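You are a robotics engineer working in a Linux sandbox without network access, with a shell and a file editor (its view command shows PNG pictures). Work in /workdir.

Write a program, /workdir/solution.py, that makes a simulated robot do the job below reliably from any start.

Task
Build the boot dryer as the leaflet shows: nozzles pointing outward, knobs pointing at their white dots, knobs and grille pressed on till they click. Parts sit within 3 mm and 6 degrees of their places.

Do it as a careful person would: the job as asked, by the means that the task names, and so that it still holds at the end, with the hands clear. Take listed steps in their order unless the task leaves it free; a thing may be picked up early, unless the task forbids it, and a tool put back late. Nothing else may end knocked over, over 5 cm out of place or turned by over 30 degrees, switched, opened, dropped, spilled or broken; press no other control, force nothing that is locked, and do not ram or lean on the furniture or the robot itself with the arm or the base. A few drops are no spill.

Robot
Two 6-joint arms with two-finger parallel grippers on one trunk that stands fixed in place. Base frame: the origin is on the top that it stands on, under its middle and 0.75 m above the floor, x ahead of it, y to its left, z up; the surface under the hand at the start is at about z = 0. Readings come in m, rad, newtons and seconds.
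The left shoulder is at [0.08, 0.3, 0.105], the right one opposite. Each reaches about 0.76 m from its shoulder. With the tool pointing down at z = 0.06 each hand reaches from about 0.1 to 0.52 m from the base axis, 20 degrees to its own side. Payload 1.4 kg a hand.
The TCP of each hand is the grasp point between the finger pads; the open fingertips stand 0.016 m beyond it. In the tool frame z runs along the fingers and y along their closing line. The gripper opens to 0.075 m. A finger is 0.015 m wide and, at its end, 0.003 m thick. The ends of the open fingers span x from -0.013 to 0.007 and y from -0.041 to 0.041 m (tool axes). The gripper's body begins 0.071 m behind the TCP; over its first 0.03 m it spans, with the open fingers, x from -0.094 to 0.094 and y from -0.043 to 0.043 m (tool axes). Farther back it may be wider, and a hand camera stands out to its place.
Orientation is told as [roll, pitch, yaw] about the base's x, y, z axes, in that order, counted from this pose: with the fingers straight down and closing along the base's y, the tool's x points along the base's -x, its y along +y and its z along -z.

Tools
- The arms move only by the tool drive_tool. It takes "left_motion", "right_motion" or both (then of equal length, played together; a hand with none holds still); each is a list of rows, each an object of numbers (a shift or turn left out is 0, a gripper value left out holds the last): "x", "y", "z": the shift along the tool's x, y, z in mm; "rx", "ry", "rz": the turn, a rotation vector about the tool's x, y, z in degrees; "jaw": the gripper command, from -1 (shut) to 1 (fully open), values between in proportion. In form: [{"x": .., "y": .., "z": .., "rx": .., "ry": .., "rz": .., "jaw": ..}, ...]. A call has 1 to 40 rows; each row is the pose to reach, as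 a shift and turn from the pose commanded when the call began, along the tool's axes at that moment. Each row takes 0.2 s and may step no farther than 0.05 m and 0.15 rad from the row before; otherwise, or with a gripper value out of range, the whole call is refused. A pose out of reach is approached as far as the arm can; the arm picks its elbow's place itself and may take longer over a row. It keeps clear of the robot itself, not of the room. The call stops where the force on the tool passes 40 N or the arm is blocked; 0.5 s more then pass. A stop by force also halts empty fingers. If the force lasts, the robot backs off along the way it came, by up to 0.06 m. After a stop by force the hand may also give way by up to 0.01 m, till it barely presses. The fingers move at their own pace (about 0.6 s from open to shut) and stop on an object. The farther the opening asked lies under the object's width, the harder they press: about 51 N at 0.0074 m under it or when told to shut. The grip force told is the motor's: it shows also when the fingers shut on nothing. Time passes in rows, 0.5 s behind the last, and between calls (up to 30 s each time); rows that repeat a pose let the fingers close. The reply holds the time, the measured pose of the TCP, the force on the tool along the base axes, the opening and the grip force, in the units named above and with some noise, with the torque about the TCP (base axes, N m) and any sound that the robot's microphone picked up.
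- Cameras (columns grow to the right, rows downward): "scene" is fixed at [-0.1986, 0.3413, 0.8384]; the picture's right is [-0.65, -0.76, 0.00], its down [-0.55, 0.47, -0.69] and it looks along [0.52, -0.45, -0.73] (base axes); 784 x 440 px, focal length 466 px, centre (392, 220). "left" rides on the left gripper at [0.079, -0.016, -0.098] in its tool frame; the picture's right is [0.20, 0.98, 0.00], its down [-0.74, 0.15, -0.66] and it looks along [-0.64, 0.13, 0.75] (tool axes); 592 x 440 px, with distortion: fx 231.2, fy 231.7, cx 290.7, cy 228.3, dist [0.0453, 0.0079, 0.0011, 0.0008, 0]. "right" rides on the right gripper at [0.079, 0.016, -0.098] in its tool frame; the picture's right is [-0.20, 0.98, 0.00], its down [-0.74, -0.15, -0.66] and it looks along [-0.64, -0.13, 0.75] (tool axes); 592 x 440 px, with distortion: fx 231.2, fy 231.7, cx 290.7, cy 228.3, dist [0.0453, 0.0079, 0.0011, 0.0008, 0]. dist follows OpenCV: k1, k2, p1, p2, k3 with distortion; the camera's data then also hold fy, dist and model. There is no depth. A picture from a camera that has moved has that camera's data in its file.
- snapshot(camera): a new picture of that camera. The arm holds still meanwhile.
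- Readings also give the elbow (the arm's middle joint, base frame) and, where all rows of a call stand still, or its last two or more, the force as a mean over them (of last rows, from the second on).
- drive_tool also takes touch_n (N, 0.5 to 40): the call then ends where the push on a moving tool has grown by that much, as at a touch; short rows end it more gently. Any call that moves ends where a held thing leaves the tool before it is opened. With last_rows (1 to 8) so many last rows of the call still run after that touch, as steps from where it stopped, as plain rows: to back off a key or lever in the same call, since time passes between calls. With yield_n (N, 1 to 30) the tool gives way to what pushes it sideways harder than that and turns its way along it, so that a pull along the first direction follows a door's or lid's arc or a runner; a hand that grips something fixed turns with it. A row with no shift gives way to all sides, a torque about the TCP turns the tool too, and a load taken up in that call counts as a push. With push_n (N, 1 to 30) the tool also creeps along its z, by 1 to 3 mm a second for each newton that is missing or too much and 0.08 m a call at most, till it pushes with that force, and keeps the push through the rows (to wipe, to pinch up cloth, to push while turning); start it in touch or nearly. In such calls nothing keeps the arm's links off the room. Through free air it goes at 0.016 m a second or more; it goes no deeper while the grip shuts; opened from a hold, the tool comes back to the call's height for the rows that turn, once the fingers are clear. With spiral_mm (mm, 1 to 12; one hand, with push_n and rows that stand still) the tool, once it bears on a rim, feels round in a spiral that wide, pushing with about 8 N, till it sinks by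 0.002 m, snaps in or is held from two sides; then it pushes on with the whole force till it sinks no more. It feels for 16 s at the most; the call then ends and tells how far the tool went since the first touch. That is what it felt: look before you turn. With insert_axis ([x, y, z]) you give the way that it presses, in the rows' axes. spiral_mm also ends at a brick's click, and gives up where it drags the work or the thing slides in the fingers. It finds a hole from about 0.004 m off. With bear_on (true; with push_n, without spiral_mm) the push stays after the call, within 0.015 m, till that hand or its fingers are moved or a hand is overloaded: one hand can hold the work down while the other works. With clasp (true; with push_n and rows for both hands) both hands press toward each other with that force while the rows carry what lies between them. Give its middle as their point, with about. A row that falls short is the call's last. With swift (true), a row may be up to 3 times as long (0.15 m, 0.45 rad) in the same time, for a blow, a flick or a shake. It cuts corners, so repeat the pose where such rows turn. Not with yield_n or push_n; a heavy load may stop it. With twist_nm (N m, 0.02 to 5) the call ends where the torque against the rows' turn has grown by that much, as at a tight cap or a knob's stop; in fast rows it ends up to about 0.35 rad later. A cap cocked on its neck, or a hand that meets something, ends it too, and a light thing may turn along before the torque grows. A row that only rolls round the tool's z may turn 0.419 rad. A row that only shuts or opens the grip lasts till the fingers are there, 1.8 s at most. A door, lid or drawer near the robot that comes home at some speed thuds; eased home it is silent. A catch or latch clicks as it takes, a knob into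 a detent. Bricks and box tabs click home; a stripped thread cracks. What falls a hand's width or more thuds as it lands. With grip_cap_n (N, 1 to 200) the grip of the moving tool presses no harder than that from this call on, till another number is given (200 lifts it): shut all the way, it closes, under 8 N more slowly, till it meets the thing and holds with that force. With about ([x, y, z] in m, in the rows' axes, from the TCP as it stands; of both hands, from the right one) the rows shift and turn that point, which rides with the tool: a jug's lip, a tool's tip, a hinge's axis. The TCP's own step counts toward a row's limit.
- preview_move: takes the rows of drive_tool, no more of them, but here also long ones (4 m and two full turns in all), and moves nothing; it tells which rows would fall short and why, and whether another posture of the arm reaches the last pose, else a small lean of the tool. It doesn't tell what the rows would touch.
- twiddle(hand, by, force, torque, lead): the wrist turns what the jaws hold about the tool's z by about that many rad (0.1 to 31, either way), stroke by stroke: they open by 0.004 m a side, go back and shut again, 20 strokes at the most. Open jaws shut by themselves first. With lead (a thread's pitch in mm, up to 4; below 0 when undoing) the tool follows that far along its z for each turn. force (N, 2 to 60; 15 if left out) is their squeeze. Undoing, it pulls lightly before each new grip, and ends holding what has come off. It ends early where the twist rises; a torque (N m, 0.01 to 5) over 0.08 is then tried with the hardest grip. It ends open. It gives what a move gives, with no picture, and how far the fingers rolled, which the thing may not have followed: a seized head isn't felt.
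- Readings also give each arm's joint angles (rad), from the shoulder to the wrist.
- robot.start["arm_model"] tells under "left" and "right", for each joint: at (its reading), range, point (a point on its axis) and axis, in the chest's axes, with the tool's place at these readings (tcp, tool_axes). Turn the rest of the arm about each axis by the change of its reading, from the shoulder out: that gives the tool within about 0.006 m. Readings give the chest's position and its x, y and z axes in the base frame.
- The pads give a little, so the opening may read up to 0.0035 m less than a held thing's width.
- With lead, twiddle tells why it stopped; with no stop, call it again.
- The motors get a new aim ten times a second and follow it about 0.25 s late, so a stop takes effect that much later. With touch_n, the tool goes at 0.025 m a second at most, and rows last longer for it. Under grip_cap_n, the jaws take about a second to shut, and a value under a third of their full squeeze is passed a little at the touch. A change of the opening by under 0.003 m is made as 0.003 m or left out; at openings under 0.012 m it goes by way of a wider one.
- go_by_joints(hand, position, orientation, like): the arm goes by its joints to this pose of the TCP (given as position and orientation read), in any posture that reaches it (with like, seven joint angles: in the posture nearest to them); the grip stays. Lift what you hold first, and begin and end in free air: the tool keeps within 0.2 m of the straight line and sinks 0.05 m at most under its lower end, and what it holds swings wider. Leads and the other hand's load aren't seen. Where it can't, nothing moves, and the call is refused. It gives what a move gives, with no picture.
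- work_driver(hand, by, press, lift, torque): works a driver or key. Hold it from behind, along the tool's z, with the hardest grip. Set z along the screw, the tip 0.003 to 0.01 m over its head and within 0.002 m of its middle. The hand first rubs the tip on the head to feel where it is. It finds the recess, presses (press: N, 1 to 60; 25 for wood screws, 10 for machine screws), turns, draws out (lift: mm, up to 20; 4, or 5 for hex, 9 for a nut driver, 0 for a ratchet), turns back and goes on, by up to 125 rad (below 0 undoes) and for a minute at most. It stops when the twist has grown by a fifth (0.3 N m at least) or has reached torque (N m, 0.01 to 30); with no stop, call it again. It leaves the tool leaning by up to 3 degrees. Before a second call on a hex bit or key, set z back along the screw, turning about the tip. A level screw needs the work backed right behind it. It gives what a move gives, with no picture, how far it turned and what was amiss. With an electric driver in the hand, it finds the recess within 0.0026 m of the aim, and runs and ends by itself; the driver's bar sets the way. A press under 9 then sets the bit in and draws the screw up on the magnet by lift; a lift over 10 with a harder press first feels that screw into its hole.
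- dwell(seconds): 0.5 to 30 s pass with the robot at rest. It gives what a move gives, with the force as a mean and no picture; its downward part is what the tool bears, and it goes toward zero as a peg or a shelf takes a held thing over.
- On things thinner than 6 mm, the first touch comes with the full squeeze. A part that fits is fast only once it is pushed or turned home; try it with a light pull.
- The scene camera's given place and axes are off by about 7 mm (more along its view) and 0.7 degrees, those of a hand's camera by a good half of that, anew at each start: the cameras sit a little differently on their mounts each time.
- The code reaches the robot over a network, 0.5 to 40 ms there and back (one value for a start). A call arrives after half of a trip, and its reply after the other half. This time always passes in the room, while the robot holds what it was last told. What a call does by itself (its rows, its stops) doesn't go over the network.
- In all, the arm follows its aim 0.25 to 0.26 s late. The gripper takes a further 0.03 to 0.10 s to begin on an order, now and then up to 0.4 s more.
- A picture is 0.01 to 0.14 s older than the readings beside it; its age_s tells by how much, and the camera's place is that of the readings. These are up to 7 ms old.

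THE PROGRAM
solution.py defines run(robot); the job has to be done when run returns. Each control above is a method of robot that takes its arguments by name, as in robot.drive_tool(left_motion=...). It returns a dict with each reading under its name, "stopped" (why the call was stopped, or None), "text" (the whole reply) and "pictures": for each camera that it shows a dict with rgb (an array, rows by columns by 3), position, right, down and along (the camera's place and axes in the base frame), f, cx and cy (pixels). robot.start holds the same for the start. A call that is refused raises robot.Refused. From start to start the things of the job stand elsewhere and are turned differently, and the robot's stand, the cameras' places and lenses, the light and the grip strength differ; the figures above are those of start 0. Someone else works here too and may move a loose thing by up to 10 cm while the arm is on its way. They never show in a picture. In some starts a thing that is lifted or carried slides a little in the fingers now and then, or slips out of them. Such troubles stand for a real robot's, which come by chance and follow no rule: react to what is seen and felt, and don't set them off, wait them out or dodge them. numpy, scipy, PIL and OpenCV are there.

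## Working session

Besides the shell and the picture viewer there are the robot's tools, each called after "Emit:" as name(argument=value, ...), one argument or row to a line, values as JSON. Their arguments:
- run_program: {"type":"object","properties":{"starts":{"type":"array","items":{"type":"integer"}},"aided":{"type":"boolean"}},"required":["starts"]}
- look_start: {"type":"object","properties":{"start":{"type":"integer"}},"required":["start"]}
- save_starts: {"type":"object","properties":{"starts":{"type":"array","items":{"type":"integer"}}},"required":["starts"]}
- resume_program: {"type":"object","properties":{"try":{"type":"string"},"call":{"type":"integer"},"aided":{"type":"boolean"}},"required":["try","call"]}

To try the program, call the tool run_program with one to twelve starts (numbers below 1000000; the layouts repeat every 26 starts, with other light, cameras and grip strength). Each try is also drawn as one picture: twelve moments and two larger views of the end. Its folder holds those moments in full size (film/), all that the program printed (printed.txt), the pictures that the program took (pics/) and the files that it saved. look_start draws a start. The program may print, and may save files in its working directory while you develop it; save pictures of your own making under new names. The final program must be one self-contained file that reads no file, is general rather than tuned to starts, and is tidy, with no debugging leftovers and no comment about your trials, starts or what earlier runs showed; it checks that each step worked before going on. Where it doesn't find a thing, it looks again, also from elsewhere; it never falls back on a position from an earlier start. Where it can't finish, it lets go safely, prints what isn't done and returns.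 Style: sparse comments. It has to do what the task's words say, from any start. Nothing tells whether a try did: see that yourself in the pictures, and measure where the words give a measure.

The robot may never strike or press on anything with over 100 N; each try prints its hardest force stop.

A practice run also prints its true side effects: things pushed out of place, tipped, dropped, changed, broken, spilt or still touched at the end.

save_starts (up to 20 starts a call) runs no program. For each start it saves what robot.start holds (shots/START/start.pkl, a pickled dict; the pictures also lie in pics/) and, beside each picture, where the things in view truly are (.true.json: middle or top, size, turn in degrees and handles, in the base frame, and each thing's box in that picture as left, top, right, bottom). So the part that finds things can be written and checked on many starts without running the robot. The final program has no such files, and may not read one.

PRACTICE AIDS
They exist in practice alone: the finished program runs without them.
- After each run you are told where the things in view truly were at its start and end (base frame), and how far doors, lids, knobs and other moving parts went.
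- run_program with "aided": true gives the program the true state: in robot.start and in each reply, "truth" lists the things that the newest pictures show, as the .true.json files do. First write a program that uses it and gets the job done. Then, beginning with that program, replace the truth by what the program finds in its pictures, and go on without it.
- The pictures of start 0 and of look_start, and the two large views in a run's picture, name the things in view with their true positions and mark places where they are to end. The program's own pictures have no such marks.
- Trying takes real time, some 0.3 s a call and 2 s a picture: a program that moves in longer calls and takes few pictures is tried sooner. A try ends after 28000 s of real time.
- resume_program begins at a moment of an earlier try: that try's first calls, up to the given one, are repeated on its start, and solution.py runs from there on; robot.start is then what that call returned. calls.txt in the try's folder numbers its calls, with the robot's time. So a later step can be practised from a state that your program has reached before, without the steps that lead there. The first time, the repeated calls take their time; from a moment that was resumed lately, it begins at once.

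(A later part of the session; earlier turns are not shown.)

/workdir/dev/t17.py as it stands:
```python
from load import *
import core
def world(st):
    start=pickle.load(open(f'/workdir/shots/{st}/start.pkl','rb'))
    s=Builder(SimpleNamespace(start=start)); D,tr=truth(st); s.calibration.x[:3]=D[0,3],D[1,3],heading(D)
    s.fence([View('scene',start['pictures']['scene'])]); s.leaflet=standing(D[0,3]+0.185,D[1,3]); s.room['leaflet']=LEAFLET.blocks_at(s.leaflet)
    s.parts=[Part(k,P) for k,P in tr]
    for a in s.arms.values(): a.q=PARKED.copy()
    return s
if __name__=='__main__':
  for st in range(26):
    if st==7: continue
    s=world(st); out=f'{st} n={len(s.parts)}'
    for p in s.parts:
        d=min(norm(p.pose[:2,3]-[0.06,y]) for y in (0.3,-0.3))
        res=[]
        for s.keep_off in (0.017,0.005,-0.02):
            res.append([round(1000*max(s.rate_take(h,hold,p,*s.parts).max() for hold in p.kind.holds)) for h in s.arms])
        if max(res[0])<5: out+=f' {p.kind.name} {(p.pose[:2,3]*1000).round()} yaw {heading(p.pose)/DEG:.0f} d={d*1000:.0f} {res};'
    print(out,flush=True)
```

```bash
cd /workdir; cat src/90_builder.py; cat dev/debug.py
```

```text
# ---------------------------------------------------------------- building

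# Rounds of offsets (mm) at which to try a part over its place: along the camera's view, and across it.
HOPS = [[(0, 0)], [(0, 0), (2, 0), (-2, 0)], [(0, 1.8), (0, -1.8), (1.7, 1.5), (-1.7, -1.5)],
        [(3.5, 0), (-3.5, 0), (1.7, -1.5), (-1.7, 1.5)]]


def upright(pose, point):
    """A pose set straight about one of its points."""
    x, y, z = apply(pose, point[None])[0]
    return standing(x, y, heading(pose), z) @ shift(-point)


class Builder(Surveyor):
    def measure_held(self, view, move):
        """Finds how the part lies in the fingers, where it may have slid or swung round the pinch."""
        mount, kind, pad = self.calibration.mount(move.hand), move.part.kind, shift(move.hold.pad)

        def near(held, play):
            A = adjoint(inv(held) @ pad)
            spread = A @ np.diag(np.square(play)) @ A.T * MM ** 2 + spread_of(0, 0, 0.03)
            return search_fit(kind.shape, view, inv(mount) @ held, spread, self.rng)

        wide = [6, 0.6, 6, 10, 120, 10]
        still, moved = near(move.gripped, [1.2, 0.6, 1.2, 8, 20, 8]), near(move.gripped, wide)
        if max(still.share, moved.share) < 0.4:
            swung = pad @ turn(1, np.array([-4, -3, -2, -1, 1, 2, 3, 4]) * 0.3) @ inv(pad) @ move.gripped
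            others = [near(held, wide) for held in [*swung, *kind.spun(move.gripped)[1:]]]
            moved = max([moved] + [found for found in others if found.share > 0.5], key=lambda found: found.score)
        best = moved if moved.score > still.score + 0.08 * still.count else still
        if best.share > 0.3:
            move.held = kind.like(move.held, mount @ best.pose)
            move.gripped = move.held if best is moved else move.gripped

    def approach(self, arm, move):
        """Brings the open fingers round the part; tells whether the plan still holds for what is seen."""
        part, hold, planned = move.part, move.hold, move.part.pose
        level = self.leaves_level(move, planned @ move.grip)
        lookout = overlook(planned @ move.grip, level)
        self.go(arm, arm.joints(lookout), hold.parting if part.place else hold.opening)
        for close in (False, True):
            view = self.look(arm.hand)
            if part.place:
                self.sight(view, self.in_the_way(view))
                pose = self.measure(view, part, spread_of([0.0012, 0.0012, 0.002], 0.005, 0.008))
                part.pose = upright(part.pose if pose is None else pose, hold.point)
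            else:
                spread = on_table(part.pose, 0.002, 0.02) if close else on_table(part.pose, 0.005, 0.04)
                pose = self.measure(view, part, spread, any_yaw=not close)
                if pose is None and not self.hidden(view, part):
                    self.lose(part, part.pose[:3, 3])
                    arm.line_to(lookout)
                    return False
                part.pose = part.pose if pose is None else pose
            tool = part.pose @ move.grip
            if not close:
                self.review(view, part)
                if self.lost_at is not None or norm(to_twist(inv(planned) @ part.pose)[3:]) > 12 * DEG:
                    return False
                if self.room_at(move, tool, part.place, [level]) < -0.001:
                    return False
                arm.check([backed_off(tool, 0.03, level), backed_off(tool, 0.01, level), tool])
                arm.line_to(backed_off(tool, 0.037, level))
        arm.line_to(backed_off(tool, 0.019, level))
        arm.settle(backed_off(tool, 0.017, level), hold.pad, 0.0015, 2)
        arm.line_to(backed_off(tool, 0.002, level), 0.008)
        arm.settle(tool, hold.pad, 0.001, 3)
        if norm(arm.miss(tool, hold.pad)) > 0.004:
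            arm.adrift = True
            arm.line_to(backed_off(arm.tool, 0.055, level))
            raise Failed(f'the fingers did not get round the {part.kind.name}')
        return True

    def grasp(self, arm, move):
        part, hold = move.part, move.hold
        move.held = inv(arm.tool) @ part.pose
        move.held[1, 3] -= apply(move.held, hold.point[None])[0, 1]
        move.gripped = move.held
        arm.jaws(0)
        if not -0.005 < arm.gap - hold.width < 0.003 or arm.gap < 0.002:
            self.let_go(arm, move)
            self.lose(part, part.pose[:3, 3])
            raise Failed(f'the grip on the {part.kind.name} missed')

    def look_held(self, arm, move):
        self.feel(arm, move.part)
        view = self.look(arm.hand)
        self.measure_held(view, move)
        move.part.pose = arm.tool @ move.held
        return view

    def let_go(self, arm, move):
        move.part.pose, move.held = arm.tool @ move.held, None
        level = self.leaves_level(move, arm.tool)
        arm.jaws(move.hold.parting)
        arm.line_to(backed_off(arm.tool, 0.055, level))

    def put_down(self, arm, move):
        part = move.part
        self.go(arm, arm.joints(raised(move.target, 0.04) @ inv(move.held)), None, part, move.held)
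        self.look_held(arm, move)
        tool, middle = move.target @ inv(move.held), apply(move.held, part.kind.shape.middle[None])[0]
        arm.line_to(raised(tool, 0.004))
        arm.settle(raised(tool, 0.002), middle, 0.002, 2)
        self.feel(arm, part)
        arm.press(middle, 4)
        self.let_go(arm, move)
        part.pose = move.target
        view = self.look(arm.hand)
        pose = self.measure(view, part, on_table(move.target, 0.004, 0.06))
        if pose is not None:
            part.pose = pose
        elif not self.hidden(view, part):
            self.lose(part, move.target[:3, 3])

    def put_away(self, arm, move, origin):
        """Sets down a part that could not be brought where it was meant to go: back, or on a free spot."""
        spots = np.r_[[origin], self.free_spots(move.part, 1500)]
        for _ in range(3):
            room = self.rate_on_table(arm.hand, move.hold, spots @ inv(move.held), True, move.part)
            best = np.argmax(room.clip(None, 0.012) - 0.005 * norm(spots[:, :3, 3] - origin[:3, 3]))
            move.target = spots[best] if room[best] > 0 else origin
            spots = np.r_[[origin], spots[norm(spots[:, :3, 3] - move.target[:3, 3]) > 0.05]]
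            with suppress(Failed):
                self.put_down(arm, move)
            if move.held is None or move.part not in self.parts:
                return
        arm.line_to(raised(arm.tool, -(arm.tool @ move.held)[2, 3]), touch_n=12)
        self.let_go(arm, move)
        self.lose(move.part, move.part.pose[:3, 3])

    def goal(self, view, move):
        """The part's seat, as this picture shows the dryer and the stack that it goes on."""
        below = move.place.below
        self.sight(view, self.in_the_way(view))
        goal = self.calibration.dryer @ move.target
        if below and below.kind in (TUBE, EXTENSION):
            pose = self.measure(view, below.part, spread_of([0.0012, 0.0012, 0.001], 0.006, 0.001))
            if pose is not None:
                goal[:3, 3] = apply(pose, (move.place.seat - below.seat) * MM * Z[None])[0]
        return goal

    def line_up(self, arm, move):
        """Holds the part straight over its place; gives the tool's pose at which it would be seated."""
        place, goal = move.place, self.calibration.dryer @ move.target
        for _ in range(3):
            arm.line_to(raised(goal, place.depth + 0.01) @ inv(move.held))
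            goal = self.goal(self.look_held(arm, move), move)
            off = to_twist(inv(move.part.pose) @ goal)
            if norm(off[:2]) < 0.004 and norm(off[3:]) < 3 * DEG:
                break
            if self.room_at(move, goal @ inv(move.held), place) < -0.003:
                raise Failed(f'the {place.kind.name} has shifted too far in the fingers')
        return goal @ inv(move.held)

    def enter(self, arm, move, seated):
        """Lowers the part a little way on to its place; where it sticks, lifts it again and says so."""
        depth, foot = move.place.depth, move.held[:3, 3]

        def stuck():
            return -arm.miss(seated, foot)[2] > depth - 0.003

        arm.line_to(raised(seated, depth + 0.005), 0.006)
        arm.settle(raised(seated, depth + 0.004), foot, 0.0008, 2)
        arm.settle(raised(seated, depth + 0.0025), foot, 0.0005, 4)
        arm.line_to(raised(seated, max(depth - 0.007, 0)), 0.003)
        if stuck():
            arm.press(foot, 8)
        self.feel(arm, move.part)
        if stuck():
            arm.line_to(raised(arm.tool, 0.004), 0.006)
            return False
        return True

    def push_home(self, arm, move, seated):
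        """Presses the part on to its seat; tells whether it clicked or, if it makes no click, got there."""
        foot, kind = move.held[:3, 3], move.part.kind
        arm.line_to(seated, 0.005)
        for force in (15, 25, 34) if kind.clicks else (5, 15):
            arm.press(foot, force)
            self.feel(arm, move.part)
            if arm.clicked if kind.clicks else arm.miss(seated, foot)[2] > -0.002:
                return True
        return False

    def put_on(self, arm, move):
        place, part = move.place, move.part
        self.retarget(move)
        seated = self.calibration.dryer @ move.target @ inv(move.held)
        self.go(arm, arm.joints(raised(seated, place.depth + 0.016)), None, part, move.held)
        arm.check([raised(seated, 0.02), seated])
        arm.clicked = False
        for hops in HOPS:
            seated = self.line_up(arm, move)
            along = unit((seated @ move.held - seated @ MOUNT[arm.hand])[:3, 3] * [1, 1, 0])
            for ahead, aside in hops:
                tried = shift((ahead * along + aside * np.cross(Z, along)) * MM) @ seated
                if self.enter(arm, move, tried):
                    if self.push_home(arm, move, tried):
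                        part.place, place.part = place, part
                        return
                    break
            arm.line_to(raised(arm.tool, seated[2, 3] + place.depth + 0.014 - arm.tool[2, 3]), 0.006)
            if arm.adrift:
                arm.anchor()
        raise Failed(f'the {part.kind.name} does not go on')

    def turn_on_seat(self, arm, move):
        """Turns a seated part about its own axis to the yaw wanted, and presses it home again."""
        goal = standing(*move.part.pose[:2, 3], heading(self.calibration.dryer @ move.target), move.place.seat * MM)
        for _ in range(3):
            off = wrap(heading(goal) - heading(arm.tool @ move.held))
            if abs(off) < DEG:
                break
            for angle in np.linspace(-off, 0, 2 + int(abs(off) / 0.3))[1:]:
                arm.line_to(goal @ turn(2, angle) @ inv(move.held), 0.008)
            self.look_held(arm, move)
        arm.clicked = True
        self.push_home(arm, move, goal @ inv(move.held))

    def inspect(self, place, view=None):
        """Measures how a part sits on its place, from a better side where this picture won't do."""
        part, views = place.part, self.views_of(place.part)
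        for view in itertools.islice(itertools.chain([view] if view else [], views), 3):
            self.sight(view, self.in_the_way(view))
            pose = self.measure(view, part, SEATED, any_yaw=part.kind.swivels, least=0.45)
            if pose is not None:
                part.pose = pose
                break
        else:
            if view and self.colour_share(view, part, part.kind.colour) < 0.2 and not self.hidden(view, part):
                self.lose(part, part.pose[:3, 3])
                raise Failed(f'the {part.kind.name} has come off')
        off = to_twist(inv(self.calibration.dryer @ place.pose()) @ part.pose)
        yaw = wrap(heading(part.pose) - heading(self.calibration.dryer) - place.yaw, 2 * np.pi / part.kind.turns)
        place.sound = off[2] < 0.003 and (part.kind.turns > 1 or abs(yaw) < 3 * DEG)
        place.done = place.sound or place.tries > (6 if part.kind.swivels else 2)

    def carry(self, move):
        arm, part, origin = self.arms[move.hand], move.part, move.part.pose
        blamed = origin @ move.grip
        try:
            self.make_way(arm)
            if not self.approach(arm, move):
                return
            self.grasp(arm, move)
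            if part.place:
                self.turn_on_seat(arm, move)
            else:
                origin = part.pose
                arm.line_to(raised(arm.tool, 0.04))
                self.look_held(arm, move)
                if not move.place:
                    return self.put_down(arm, move)
                blamed = self.calibration.dryer @ move.target @ move.grip
                self.put_on(arm, move)
        except Failed:
            self.banned[arm.hand].append(blamed)
            if move.held is not None and part.place:
                self.let_go(arm, move)
            elif move.held is not None and part in self.parts:
                self.put_away(arm, move, origin)
            raise
        self.let_go(arm, move)
        part.pose = self.calibration.dryer @ move.target
        move.place.tries += 1
        self.inspect(move.place, None if part.kind.swivels else self.look(arm.hand))

    def advance(self, places):
        """Does one thing toward filling these places."""
        self.watch()
        if self.lost_at is not None:
            self.search()
        move = self.choose(places)
        if not move and self.missing():
            self.search()
            move = self.choose(places)
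        if not move:
            raise Stuck(f'no {places[0].kind.name} is to be had')
        self.carry(move)

    def build(self):
        self.prepare()
        self.search()
        problem, checked = 'it takes too many tries', False
        for _ in range(90):
            places = next(filter(None, ([place for place in step if not place.done] for step in self.steps)), None)
            if checked and not places:
                return
            try:
                if places:
                    self.advance(places)
                else:
                    checked = True
                    for place in self.steps[-2] + self.steps[-1]:
                        self.inspect(place)
            except Failed as failure:
                problem = failure
        raise Stuck(problem)


def run(robot):
    builder = Builder(robot)
    try:
        builder.build()
    except (Failed, Stuck) as failure:
        print('Stopped because', failure)
    for arm in builder.arms.values():
        with suppress(Failed):
            builder.park(arm)
    for place in itertools.chain(*builder.steps):
        if not place.sound:
            print('Not properly seated:' if place.part else 'Not fitted:', place.kind.name)
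import sys; sys.path.insert(0,'/workdir/dev')
import core, pickle, time, traceback, re, os
from core import *
np.set_printoptions(precision=1,suppress=True,linewidth=170)
LOG=[]; MOVES=[]; T0=time.time(); OUT=[]; S=[]; EVENTS=[]
def mm(T): return (to_twist(T)/np.repeat([MM,DEG],3)).round(1)
def now(): return max(a.reply['t'] for a in S[0].arms.values()) if S else 0
def say(*a):
    OUT.append(' '.join(str(x) for x in a))
    with open('debug.txt','a') as f: f.write(OUT[-1]+'\n')
def event(x): EVENTS.append(f'{now():.0f}:{x}'); say('!!',EVENTS[-1])
def hook(cls,name,after=None,before=None):
    raw=cls.__dict__[name] if isinstance(cls,type) else None
    f=getattr(cls,name)
    def g(*a,**k):
        if before: before(*a,**k)
        r=f(*a,**k)
        if after: after(r,*a,**k)
        return r
    setattr(cls,name,staticmethod(g) if isinstance(raw,staticmethod) else g)
LAST={'fits':[]}
hook(core,'fit',lambda r,shape,*a,**k: LAST['fits'].append(r))
hook(Surveyor,'__init__',lambda r,s,*a: S.append(s))
def _look(v,s,camera):
    v.n=len(LOG); v.notes=[]; os.makedirs('v',exist_ok=True); cv2.imwrite(f'v/{v.n}.png',np.dstack([v.rgb,v.free*255]),[cv2.IMWRITE_PNG_COMPRESSION,1])
    LOG.append(dict(camera=camera,focal=v.focal,centre=v.centre,dist=v.dist,read=v.read,pose=v.pose,q=v.q,way=v.way,gap=s.arms[camera].gap if camera in s.arms else 0,mount=s.calibration.mount(camera) if camera in s.arms else None,notes=v.notes,t=now(),used=False))
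hook(Surveyor,'look',_look)
def best(): return max(LAST['fits'],key=lambda f:f.score)
def _sight0(s,v,*a,**k): LAST['fits']=[]; LAST['T']=inv(v.pose)@s.calibration.dryer
def _sight(r,s,v,*a,**k):
    if not LAST['fits']: return
    f=best(); say('    sight',v.n,v.camera,r,mm(inv(LAST['T'])@f.pose),round(f.share,2),f.count); v.notes.append(('dryer',f.pose,'sight',f.share))
hook(Surveyor,'sight',_sight,_sight0)
def _m0(s,v,part,*a,**k): LAST['fits']=[]; LAST['P']=part.pose
def _m(r,s,v,part,*a,**k):
    f=best(); who=sys._getframe(2).f_code.co_name
    say('    measure',v.n,who,part.kind.name,'NONE' if r is None else mm(inv(LAST['P'])@r),round(f.share,2),f.count); v.notes.append((part.kind.name,f.pose if r is None else inv(v.pose)@r,who,f.share))
    if r is None and who!='review': event(f'unseen {part.kind.name} in {who} #{v.n}')
hook(Surveyor,'measure',_m,_m0)
def _h0(s,v,m,*a,**k): LAST['fits']=[]; LAST['H']=m.held
def _h(r,s,v,m,*a,**k):
    f=best(); r=f.share>0.3; d=mm(inv(LAST['H'])@m.held); say('    held',v.n,r,d,round(f.share,2),f.count); v.notes.append((m.part.kind.name,inv(LOG[v.n]['mount'])@m.held,'held',f.share))
    if not r or norm(d[:3])>3 or norm(d[3:5])>4: event(f'held {m.part.kind.name} #{v.n} {r} {d}')
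hook(Builder,'measure_held',_h,_h0)
def _drive(r,arm,poses,gap=None,**o):
    p=arm.reply; MOVES.append(dict(hand=arm.hand,t=p['t'],q=arm.q.copy(),aim=poses[-1],way=arm.way.copy(),F=p[arm.hand+'_wrist_force'],M=p[arm.hand+'_ft_torque'],n=len(poses),gap=arm.gap,o=o,adrift=arm.adrift,stopped=p['stopped'],who=sys._getframe(3).f_code.co_name,tool=arm.tool))
    if p['stopped']: event('STOP '+p['stopped'][:100])
    extra=[l for l in p['text'].split('\n') if not re.match(r'(t|left|right|chest|stops so)[^:]*:',l)]
    if extra and extra!=LAST.get('extra'): say('      text',extra)
    LAST['extra']=extra
hook(Arm,'drive',_drive)
hook(Arm,'settle',lambda r,arm,tool,point,*a,**k: say('      settle',r,arm.miss(tool,point)*1000,mm(inv(tool)@arm.tool)[3:]))
def _p0(arm,point,force): LAST['pt']=apply(arm.tool,point[None])[0]
hook(Arm,'press',lambda r,arm,point,force: say('      press',force,(apply(arm.tool,point[None])[0]-LAST['pt'])*1000,'z',round(apply(arm.tool,point[None])[0,2]*1000,1),'F',MOVES[-2]['F'],arm.clicked),_p0)
def _carry0(s,m):
    say(f"{now():.0f}s CARRY {m.part.kind.name} {m.hand} {'reseat' if m.part.place else 'place' if m.place else 'relay'} from {(m.part.pose[:2,3]*1000).round()} to {(m.target[:2,3]*1000).round()} yaw {heading(m.target)/DEG:.0f} tilt {np.sign(-m.grip[2,0])*(180-lean(m.grip)/DEG):.0f} w {m.hold.width*1000:.0f} score {m.score*1000:.0f} keep {s.keep_off*1000:.0f} wall {time.time()-T0:.0f}")
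hook(Builder,'carry',None,_carry0)
hook(Builder,'approach',lambda r,s,arm,m: None if r else event('replan '+m.part.kind.name))
hook(Builder,'grasp',lambda r,s,arm,m: say('    grasp gap',round((arm.gap-m.hold.width)*1000,1),'force',arm.reply[arm.hand+'_finger_force']))
def _enter(r,s,arm,m,seated):
    say('    enter',r,'miss',arm.miss(seated,m.held[:3,3])*1000)
    if not r: event('jam '+m.part.kind.name[:4])
hook(Builder,'enter',_enter)
def _home(r,s,arm,m,seated):
    say('    home',r,'miss',arm.miss(seated,m.held[:3,3])*1000)
    if not r: event('nothome '+m.part.kind.name[:4])
hook(Builder,'push_home',_home)
def off(s,place):
    d=mm(inv(s.calibration.dryer@place.pose())@place.part.pose); d[5]=wrap((heading(place.part.pose)-heading(s.calibration.dryer)-place.yaw)/DEG,360/place.kind.turns) if place.kind.turns<36 else 0
    return d
def _insp(r,s,place,*a):
    say('    inspect',place.kind.name,off(s,place),'sound',place.sound)
    if not place.sound: event(f'off {place.kind.name[:4]} z{off(s,place)[2]:.0f} a{off(s,place)[5]:.0f}')
hook(Builder,'inspect',_insp)
hook(Calibration,'loosen',lambda *a: event('loosen'))
hook(Surveyor,'lose',lambda r,s,part,near: event('lose '+part.kind.name+' in '+sys._getframe(2).f_code.co_name))
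hook(Surveyor,'detect',lambda r,s,*a,**k: say(f'{now():.0f}s detect: missing',[k.name for k in s.missing()],'doubtful',len(r),[(p.kind.name,(p.pose[:2,3]*1000).round().tolist(),round(lean(p.pose)/DEG)) for p in s.parts if not p.place]))
_init=Failed.__init__
def _failed(self,*a): _init(self,*a); event('F '+str(a[0])[-28:]+'@'+sys._getframe(2).f_code.co_name)
Failed.__init__=_failed
def save(s):
    vs=[dict(e,final=s.calibration.camera(SimpleNamespace(**e))[0]) for e in LOG]
    pickle.dump(dict(views=vs,x=s.calibration.x,cov=s.calibration.cov,leaflet=s.leaflet,bounds=getattr(s,'bounds',None),room=s.room,moves=MOVES,parts=[(p.kind.name,p.pose,p.place is not None) for p in s.parts]),open('log.pkl','wb'))
def main(robot):
    try: core.run(robot)
    except Exception: say(traceback.format_exc()); print(traceback.format_exc()[-500:])
    s=S[0]; print(len(LOG),'pics',round(time.time()-T0),'s;',len(EVENTS),'events:','|'.join(EVENTS)[:330])
    print('yaws',[round(float(off(s,p)[5]),1) for st in s.steps for p in st if p.part and p.kind.turns==1])
    save(S[0])
```

```bash
cd /workdir/dev; cat sub.py; cat t14.py; cat t21.py; cat load.py; cd ../runs; ls | tr '\n' ' '; grep -h '!!.*held ' 01[4-9]_*/debug.txt 020_*/debug.txt 2>/dev/null | cut -c1-110 | head -60
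```

```text
def sub(f,a,b,n=1):
    f='/workdir/src/'+f if '/' not in f else f
    import glob; f=glob.glob(f+'*')[0]
    s=open(f).read(); assert s.count(a)>=1,(f,a); assert n==0 or s.count(a)==n,(f,a,s.count(a)); open(f,'w').write(s.replace(a,b))
from load import *
import time
def routes(s,m):
    arm=s.arms[m.hand]; tool=m.part.pose@m.grip; held=inv(m.grip); out=''
    end=(s.calibration.dryer@m.target if m.place else m.target)@m.grip
    legs=[('a',s.space(m.hand,OPEN),PARKED,arm.joints(overlook(tool,s.leaves_level(m,tool))))]
    if not m.part.place: legs.append(('b',s.space(m.hand,m.hold.width,m.part,held),arm.joints(raised(tool,0.04)),arm.joints(raised(end,(m.place.entry-m.place.seat+16)*MM if m.place else 0.04))))
    for name,sp,a,b in legs:
        t=time.time()
        try: r=sp.route(a,b)
        except Failed: out+=f'<{name} FAIL>'; continue
        L=norm(np.diff(s.calibration.tool(m.hand,densify(np.r_[[a],r],0.05))[:,:3,3],axis=0)).sum()
        if time.time()-t>6 or L>1.3: out+=f'<{name} {time.time()-t:.0f}s {L:.1f}m>'
    return out
def simulate(s,name):
    out=name+':'; t=time.time()
    for step in s.steps:
        for _ in range(12):
            places=[p for p in step if not p.done]
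            if not places: break
            m=s.choose(places)
            if not m:
                out+=' NONE:'+places[0].kind.name+str([(p.pose[:2,3]*1000).round() for p in s.parts if p.kind is places[0].kind and not p.place]); p=places[0].part or [p for p in s.parts if p.kind is places[0].kind and not p.place][0]; m=Move(0,p,'x',None,np.eye(4),places[0].pose(),places[0])
            else: out+=f" {m.part.kind.name[:2]}{m.hand[0].upper()}{'@' if m.part.place else '' if m.place else '>'}{round(np.sign(-m.grip[2,0])*(180-lean(m.grip)/DEG))}{'!'*round((KEEP_OFF-s.keep_off)/0.006)}"+(f'({(m.score-.06)*1000:.0f})' if m.place and m.score<0.068 else '')
            if m.hold is not None: out+=routes(s,m)
            if m.place:
                m.part.place=m.place; m.place.part=m.part; m.part.pose=s.calibration.dryer@m.target
                off=wrap(heading(m.target)-m.place.yaw,2*np.pi/m.place.kind.turns)/DEG; m.place.done=abs(off)<1
                if not m.place.done: out+=f'[{off:.0f}]'
            else: m.part.pose=m.target
    print(out,f'{time.time()-t:.0f}s',flush=True)
if __name__=='__main__':
  for r in runs(sys.argv[1])[int(sys.argv[2])::2]:
    s,d=offline(r,Builder); D,tr=truth(startof(r)); G=d['dryer']@inv(D)
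    try: s.parts=[Part(KINDS[k],P) for k,P in pickle.load(open(f'/tmp/parts_{r}.pkl','rb'))]
    except IOError:
        s.detect()
        for k,P in tr:
            if min([norm((G@P)[:2,3]-p.pose[:2,3]) for p in s.parts if p.kind is k]+[1])>0.012 and k in s.missing(): s.parts.append(Part(k,G@P))
        pickle.dump([(p.kind.name,p.pose) for p in s.parts],open(f'/tmp/parts_{r}.pkl','wb'))
    simulate(s,r)
from t17 import *
from t14 import simulate
for st in [k for k in range(26) if k!=7][int(sys.argv[1])::2]:
    s=world(st); s.parts=[]
    for step in s.steps[:6]:
        for p in step:
            part=Part(p.kind,s.calibration.dryer@p.pose(),p); p.part=part; p.done=True; s.parts.append(part)
    s.parts+=[Part(k,P) for k,P in truth(st)[1] if k in (BOOT,SHOE)]
    for k in s.missing(): s.parts.append(Part(k,s.free_spots(Part(k,np.eye(4)),50)[0]@np.eye(4)))
    simulate(s,str(st))
import sys; sys.path.insert(0,'/workdir/dev')
from core import *
import pickle,glob,json
np.set_printoptions(precision=1,suppress=True,linewidth=170)
def mm(T): return (to_twist(T)/np.repeat([MM,DEG],3)).round(1)
KINDS={k.name:k for k in (CEDAR,FILTER,GRILLE,HEAT_KNOB,TIMER_KNOB,CUP,TUBE,EXTENSION,BOOT,SHOE)}
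def mk(e,final=True):
    if 'rgb' not in e:
        im=cv2.imread(e['file'],-1); e=dict(e,rgb=im[...,:3].copy(),free=np.packbits(im[...,3]>0))
    R=e['read']; v=View(e['camera'],dict(rgb=e['rgb'],f=e['focal'][0],fy=e['focal'][1],cx=e['centre'][0]+.5,cy=e['centre'][1]+.5,dist=e['dist'],position=R[:3,3],right=R[:3,0],down=R[:3,1],along=R[:3,2]))
    v.pose=e['final' if final else 'pose']; v.free=np.unpackbits(e['free']).reshape(v.free.shape); v.q=e['q']; v.way=e['way']; v.gap=e['gap']; v.mount=e['mount']; v.used=e['used']; v.notes=e.get('notes',[])
    return v
class Lazy:
    def __init__(s,run,meta,final): s.run,s.meta,s.final=run,meta,final
    def __len__(s): return len(s.meta)
    def __getitem__(s,i):
        v=mk(dict(s.meta[i],file=f'/workdir/runs/{s.run}/v/{i}.png'),s.final); v.n=i; return v
def load(run,final=True):
    d=pickle.load(open(f'/workdir/runs/{run}/log.pkl','rb')); d['meta']=d['views']; d['views']=Lazy(run,d['meta'],final)
    d['dryer']=standing(*d['x'][:3]); return d
def crop(v,shape,T,size=330,label='',draw=True,gamma=0.7,pad=1.25):
    uv=v.pixels(apply(T,shape.corners)); c=(uv.min(0)+uv.max(0))/2; w=max((uv.max(0)-uv.min(0)).max()*pad,40); s=size/w
    if v.camera!='scene': s=-s
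    M=np.array([[s,0,size/2-s*c[0]],[0,s,size/2-s*c[1]]])
    im=cv2.warpAffine((255*(v.rgb[...,::-1]/255.)**gamma).astype('u1'),M,(size,size),flags=cv2.INTER_CUBIC)
    if draw:
        e=Edges(v,shape,T,2)
        for p,o,wt in zip(e.uv,e.offset,e.weight):
            q=M@np.r_[p,1]; cv2.circle(im,(int(q[0]*4),int(q[1]*4)),5,(0,255,0) if abs(o)<0.8 and wt>0.3 else (0,0,255),-1,cv2.LINE_AA,2)
    cv2.putText(im,label,(3,14),0,0.45,(0,255,255),1); return im
def sheet(ims,cols,out='/workdir/v/a.png'):
    ims=list(ims)
    while len(ims)%cols: ims.append(ims[0]*0)
    cv2.imwrite(out,np.vstack([np.hstack(ims[i:i+cols]) for i in range(0,len(ims),cols)]))
PAL=np.array([(120,170,200),(0,0,0),(255,255,255),(255,0,0),(0,200,0),(0,140,255),(40,60,130),(0,0,255),(255,0,255),(128,128,128)],'u1')
def up(v,im): return im[::-1,::-1].copy() if v.camera!='scene' else cv2.resize(im,(592,440))
NAMES={'boot nozzle':BOOT,'shoe nozzle':SHOE,'long air tube':TUBE,'short extension tube':EXTENSION,'drip cup':CUP,'cedar scent block':CEDAR,'dryer air filter':FILTER,'dryer intake grille':GRILLE}
def truth(start):
    out=[]; D=None
    for f in glob.glob(f'/workdir/shots/{start%26}/pics/*true.json'):
        for t in json.load(open(f))['things']:
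            x,y=t['centre'][:2]
            if t['name']=='boot dryer base': D=standing(x,y,(t['yaw']+90)*DEG)
            elif t['name'] in NAMES:
                k=NAMES[t['name']]; T=standing(x,y,t['yaw']*DEG)@shift([{SHOE:-0.0105,BOOT:-0.014}.get(k,0),0,0])
                if not any(norm(T[:2,3]-o[1][:2,3])<0.01 for o in out): out.append((k,T))
    return D,out
def runs(pat): return sorted(r.split('/')[-2] for r in glob.glob(f'/workdir/runs/{pat}/log.pkl'))
def startof(r): return int(r.split('start')[1])
def calib(d):
    c=Calibration(); c.x=d['x']; c.cov=d['cov']; return c
def offline(r,cls=None):
    d=load(r); st=pickle.load(open(f'/workdir/shots/{startof(r)%26}/start.pkl','rb'))
    s=(cls or Surveyor)(SimpleNamespace(start=st)); s.calibration.x=d['x']; s.calibration.cov=d['cov']; s.leaflet=d['leaflet']; s.bounds=d['bounds']; s.room=d['room']; s.room.pop('unknown',0)
    s.views=[v for v in d['views'] if v.used]
    for a in s.arms.values(): a.q=PARKED.copy()
    return s,d
003_start1 004_start1 005_start1 006_start1 007_start1 008_start1 009_start1 010_start1 011_start0 011_start18 012_start27 012_start31 012_start34 012_start35 012_start36 012_start38 012_start39 012_start41 012_start43 012_start45 013_start1 014_start1 015_start1 015_start18 015_start3 015_start5 016_start1 016_start18 016_start3 016_start5 017_start1 017_start3 018_start1 019_start1 019_start18 019_start3 019_start5 020_start52 020_start54 020_start60 020_start61 020_start62 020_start63 020_start64 020_start65 020_start67 020_start69 021_start63 022_start63 023_start65 024_start65 025_start0 026_start0 !! 106:FAILED the arm was held up in look_round
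!! 150:held cedar block #30 True [-0.8  3.1 -0.9 -2.3 -0.9 -0.1]
!! 911:held boot nozzle #113 True [-3.7  1.   0.1  0.3 -0.2 -3.7]
!! 914:STOP stopped in row 7 (right hand): the held thing left the tool; the commanded pose is now the measure
!! 959:held boot nozzle #118 True [-7.9 -2.8 -5.5 -5.9 25.9  1.5]
!! 999:held boot nozzle #123 True [-5.3  1.3 -3.6  1.6  5.2  0.7]
!! 1009:STOP stopped in row 9 (right hand): the held thing left the tool; the commanded pose is now the measur
!! 130:held cedar block #29 False [-0. -0.  0.  0.  0.  0.]
!! 138:held cedar block #30 True [-3.3  0.1 -0.5 -0.1 -0.7  0.1]
!! 614:held heat knob #72 True [0.1 2.6 2.7 2.2 0.2 3.9]
!! 1337:held air tube #138 True [ 1.8  0.4  5.4 -0.1 -1.3  0.5]
!! 1541:held boot nozzle #160 True [-1.7 -2.8  2.9 -1.  -0.9 -2.7]
!! 1576:held boot nozzle #165 True [-2.8 -1.1  0.5 -0.   0.6  2.6]
!! 1646:held boot nozzle #176 True [ 2.3 -2.   1.6  0.4 -1.5  0.9]
!! 1680:held boot nozzle #180 True [-3.8  0.7 -0.2  0.7 -0.6  1.8]
!! 1690:held boot nozzle #181 True [-3.1  0.7 -1.2  0.   0.  -0.6]
!! 1979:held shoe nozzle #213 True [ 2.8 -1.1 -0.7  1.1  0.4 -0.8]
!! 313:held cedar block #46 True [ 0.9  3.6  2.5  7.7 -0.2  1.2]
!! 338:held cedar block #51 True [ 0.8  4.   2.6  7.6  0.2 -0.9]
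!! 366:held cedar block #56 True [ 1.2 -6.1 -1.7  2.7 -0.8 -0.2]
!! 448:held cedar block #61 True [-0.2  5.2  1.2 22.6  0.4 -0.8]
!! 136:held cedar block #33 True [-1.9  1.3  3.3  0.3 -1.1  0.4]
!! 394:held cedar block #56 True [ 1.3  1.  -0.8  4.   0.1 -0.5]
!! 424:held cedar block #61 True [ 1.2  3.3  1.4  3.1 -0.4  1.6]
!! 493:held cedar block #74 True [ 1.4  5.3  3.1  8.4 -0.3  1.2]
!! 547:held cedar block #84 True [ 1.2 -1.1 -0.4  4.1  0.3  1.5]
!! 792:STOP stopped in row 2 (left hand): it sank and bears again, or is held from two sides; the commanded po
!! 1580:held boot nozzle #191 True [-2.6  1.4 -0.7 -0.9 -1.3 -0.3]
!! 1607:held boot nozzle #195 True [-5.8  1.5  0.9  1.3  2.2 -3.7]
!! 1647:held boot nozzle #200 True [-7.1  0.8  3.5 -1.1  0.9  1.4]
!! 1648:held boot nozzle #201 True [-4.2  1.7 -3.6 -0.4 -0.4 -2.1]
!! 1674:held boot nozzle #206 True [-5.7  1.5 -0.4  1.   0.9 -0.7]
!! 146:held cedar block #30 True [ 6.7 -0.7 -1.5  0.2  1.  -1.3]
!! 147:held cedar block #31 True [ 4.2  0.2 -6.9  0.8 -3.2 -0.2]
!! 149:held cedar block #32 True [ 2.9 -0.1 -3.1 -0.  -1.5 -0.4]
!! 198:held cedar block #33 True [ 3.  -2.2 -1.4 -2.9 -2.  -1.3]
!! 200:held cedar block #34 True [ 5.   1.   2.3  1.3 -4.4 -0.1]
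!! 201:held cedar block #35 True [-2.1  0.7 -4.   0.8  0.4  0.2]
!! 246:held cedar block #36 True [ 8.   0.8  2.9 -1.2 -1.6 -0.6]
!! 292:held cedar block #38 True [ 7.9 -0.1  2.7 -0.1 -4.3 -0. ]
!! 294:held cedar block #39 True [ 4.4  0.5  1.8  0.6 -2.4  0.1]
!! 342:held cedar block #41 True [ 4.3 -0.8 -4.8 -0.9 -1.8 -0.2]
!! 390:held cedar block #42 True [ 5.8  0.7 -3.3  1.  -3.5  0.3]
!! 392:held cedar block #43 True [ 3.7  1.7 -0.8  2.2 -4.9  0.3]
!! 444:held cedar block #45 True [ 3.6  1.5 -0.6  1.8 -1.4  0. ]
!! 446:held cedar block #46 True [ 28.6   1.   11.4   0.4 -23.9   0.3]
!! 140:held cedar block #29 False [-0.  0.  0.  0.  0.  0.]
!! 148:held cedar block #30 True [-3.9 -1.4  0.8  0.1  5.9 -5.7]
!! 144:held cedar block #33 True [ 5.8 -0.4 -3.7 -0.7  0.7  1. ]
!! 309:held grille #53 True [ 1.2 -1.4  0.3 -5.7 -4.9 -0.2]
!! 984:held boot nozzle #140 True [-1.2 -3.5  1.7 -3.4 -0.5  6.3]
!! 987:STOP stopped in row 8 (right hand): the held thing left the tool; the commanded pose is now the measure
!! 1151:held boot nozzle #164 True [ 1.1  3.1  7.3 -1.2  0.5 -0.4]
!! 148:STOP stopped in row 16 (left hand): the held thing left the tool; the commanded pose is now the measure
!! 283:held filter #54 True [ 2.8 -0.4 -2.3 -0.1 -0.8  0.3]
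!! 933:held boot nozzle #138 True [-0.3 -0.2  3.  -0.1 -0.6 -0.6]
!! 942:held boot nozzle #139 True [10.7 -4.5 -1.4 -5.4 -9.2  0.5]
!! 850:held boot nozzle #128 True [-4.4 -3.8 -0.2 -1.9  1.8 -1.4]
!! 975:held boot nozzle #144 True [ 3.  -1.7 -1.6 -1.2 -3.6  1.2]
!! 951:held boot nozzle #138 True [ 0.9  2.   6.2 -2.1  1.8 -0.8]
```

```bash
cd /workdir/runs; grep -c . 019_*/debug.txt 020_*/debug.txt | tr '\n' ' '; echo; grep -H 'left the tool' */debug.txt | cut -c1-90; echo; grep -l 'left the tool' */calls.txt | tr '\n' ' '; echo; for r in 020_start52 020_start54; do grep -B12 -A3 -m1 '!!.*left the tool' $r/debug.txt | cut -c1-170; echo; done; cat ../dev/t17.py | head -20
```

```text
019_start1/debug.txt:351 019_start18/debug.txt:81 019_start3/debug.txt:103 019_start5/debug.txt:75 020_start52/debug.txt:433 020_start54/debug.txt:92 020_start60/debug.txt:454 020_start61/debug.txt:431 020_start62/debug.txt:415 020_start63/debug.txt:72 020_start64/debug.txt:489 020_start65/debug.txt:602 020_start67/debug.txt:774 020_start69/debug.txt:563 
016_start1/debug.txt:!! 914:STOP stopped in row 7 (right hand): the held thing left the to
016_start1/debug.txt:      text ['stopped in row 7 (right hand): the held thing left the t
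016_start1/debug.txt:!! 1009:STOP stopped in row 9 (right hand): the held thing left the t
016_start1/debug.txt:      text ['heard: thud, thud', 'stopped in row 9 (right hand): the 
020_start52/debug.txt:!! 987:STOP stopped in row 8 (right hand): the held thing left the t
020_start52/debug.txt:      text ['stopped in row 8 (right hand): the held thing left the 
020_start54/debug.txt:!! 148:STOP stopped in row 16 (left hand): the held thing left the t
020_start54/debug.txt:      text ['heard: thud', 'stopped in row 16 (left hand): the held 


    home True miss [-2.2  2.4  1.1]
    sight 136 left False [-0.1  0.3 -0.2  0.   0.   0. ] 0.69 30
    measure 136 inspect extension [-0.4  0.  -0.1 -0.1 -0.2 -0. ] 0.63 98
    inspect extension [ 0.4  0.2 -0.1 -0.2  0.1  0. ] sound True
960s CARRY boot nozzle right place from [231. 113.] to [ 68. -85.] yaw -90 tilt 60 w 36 score 56 keep 17 wall 962
    measure 138 approach boot nozzle [-1.4 -0.9 -0.1  0.   0.   0.2] 0.8 82
    measure 139 approach boot nozzle [ 0.2  0.3  0.3 -0.   0.1 -0. ] 0.81 82
      settle False [-0.8  2.7  1.5] [ 0.4  0.2 -0.2]
      settle True [ 0.2 -0.6 -0.2] [-0.2 -0.1 -0. ]
    grasp gap 0.7 force 50.9
    held 140 True [-1.2 -3.5  1.7 -3.4 -0.5  6.3] 0.73 56
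!! 984:held boot nozzle #140 True [-1.2 -3.5  1.7 -3.4 -0.5  6.3]
!! 987:STOP stopped in row 8 (right hand): the held thing left the tool; the commanded pose is now the measured 
      text ['stopped in row 8 (right hand): the held thing left the tool; the commanded pose is now the measured one']
!! 987:lose boot nozzle in feel
!! 987:F e slipped out of the fingers@go

    sight 16 left True [ 0.2 -1.2  2.1 -0.4 -0.   0.1] 0.65 442
    sight 17 left True [-0.1  0.2 -0.4 -0.   0.1  0. ] 0.61 534
    sight 18 scene True [ -5.9   7.2 -12.4   0.1   0.6  -0.5] 0.57 614
112s detect: missing [] doubtful 1319 [('air tube', [410.0, 293.0], 0), ('shoe nozzle', [341.0, 431.0], 0), ('timer knob', [182.0, -158.0], 0), ('boot nozzle', [456.0, -3
112s CARRY cedar block left place from [ 100. -171.] to [97.  0.] yaw -90 tilt 30 w 40 score 71 keep 17 wall 115
    measure 30 approach cedar block [-0.6  1.5  1.5  0.   0.   3. ] 0.58 50
    measure 30 review timer knob [ 0.9 -2.2 -0.3 -0.  -0.   2.1] 0.71 35
    measure 31 approach cedar block [-0.1 -0.1 -1.3  0.   0.   0.3] 0.55 70
      settle True [-0.9 -0.7  1.1] [ 0.3  0.2 -0.4]
      settle False [ 1.7 -0.   1.6] [0.2 0.2 0.1]
    grasp gap 0.0 force 52.3
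    held 32 True [ 0.2  1.6 -0.3  1.1  0.6 -0.4] 0.78 55
!! 148:STOP stopped in row 16 (left hand): the held thing left the tool; the commanded pose is now the measured 
      text ['heard: thud', 'stopped in row 16 (left hand): the held thing left the tool; the commanded pose is now the measured one']
!! 148:lose cedar block in feel
!! 148:F k slipped out of the fingers@go

from load import *
import core
def world(st):
    start=pickle.load(open(f'/workdir/shots/{st}/start.pkl','rb'))
    s=Builder(SimpleNamespace(start=start)); D,tr=truth(st); s.calibration.x[:3]=D[0,3],D[1,3],heading(D)
    s.fence([View('scene',start['pictures']['scene'])]); s.leaflet=standing(D[0,3]+0.185,D[1,3]); s.room['leaflet']=LEAFLET.blocks_at(s.leaflet)
    s.parts=[Part(k,P) for k,P in tr]
    for a in s.arms.values(): a.q=PARKED.copy()
    return s
if __name__=='__main__':
  for st in range(26):
    if st==7: continue
    s=world(st); out=f'{st} n={len(s.parts)}'
    for p in s.parts:
        d=min(norm(p.pose[:2,3]-[0.06,y]) for y in (0.3,-0.3))
        res=[]
        for s.keep_off in (0.017,0.005,-0.02):
            res.append([round(1000*max(s.rate_take(h,hold,p,*s.parts).max() for hold in p.kind.holds)) for h in s.arms])
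        if max(res[0])<5: out+=f' {p.kind.name} {(p.pose[:2,3]*1000).round()} yaw {heading(p.pose)/DEG:.0f} d={d*1000:.0f} {res};'
    print(out,flush=True)
```

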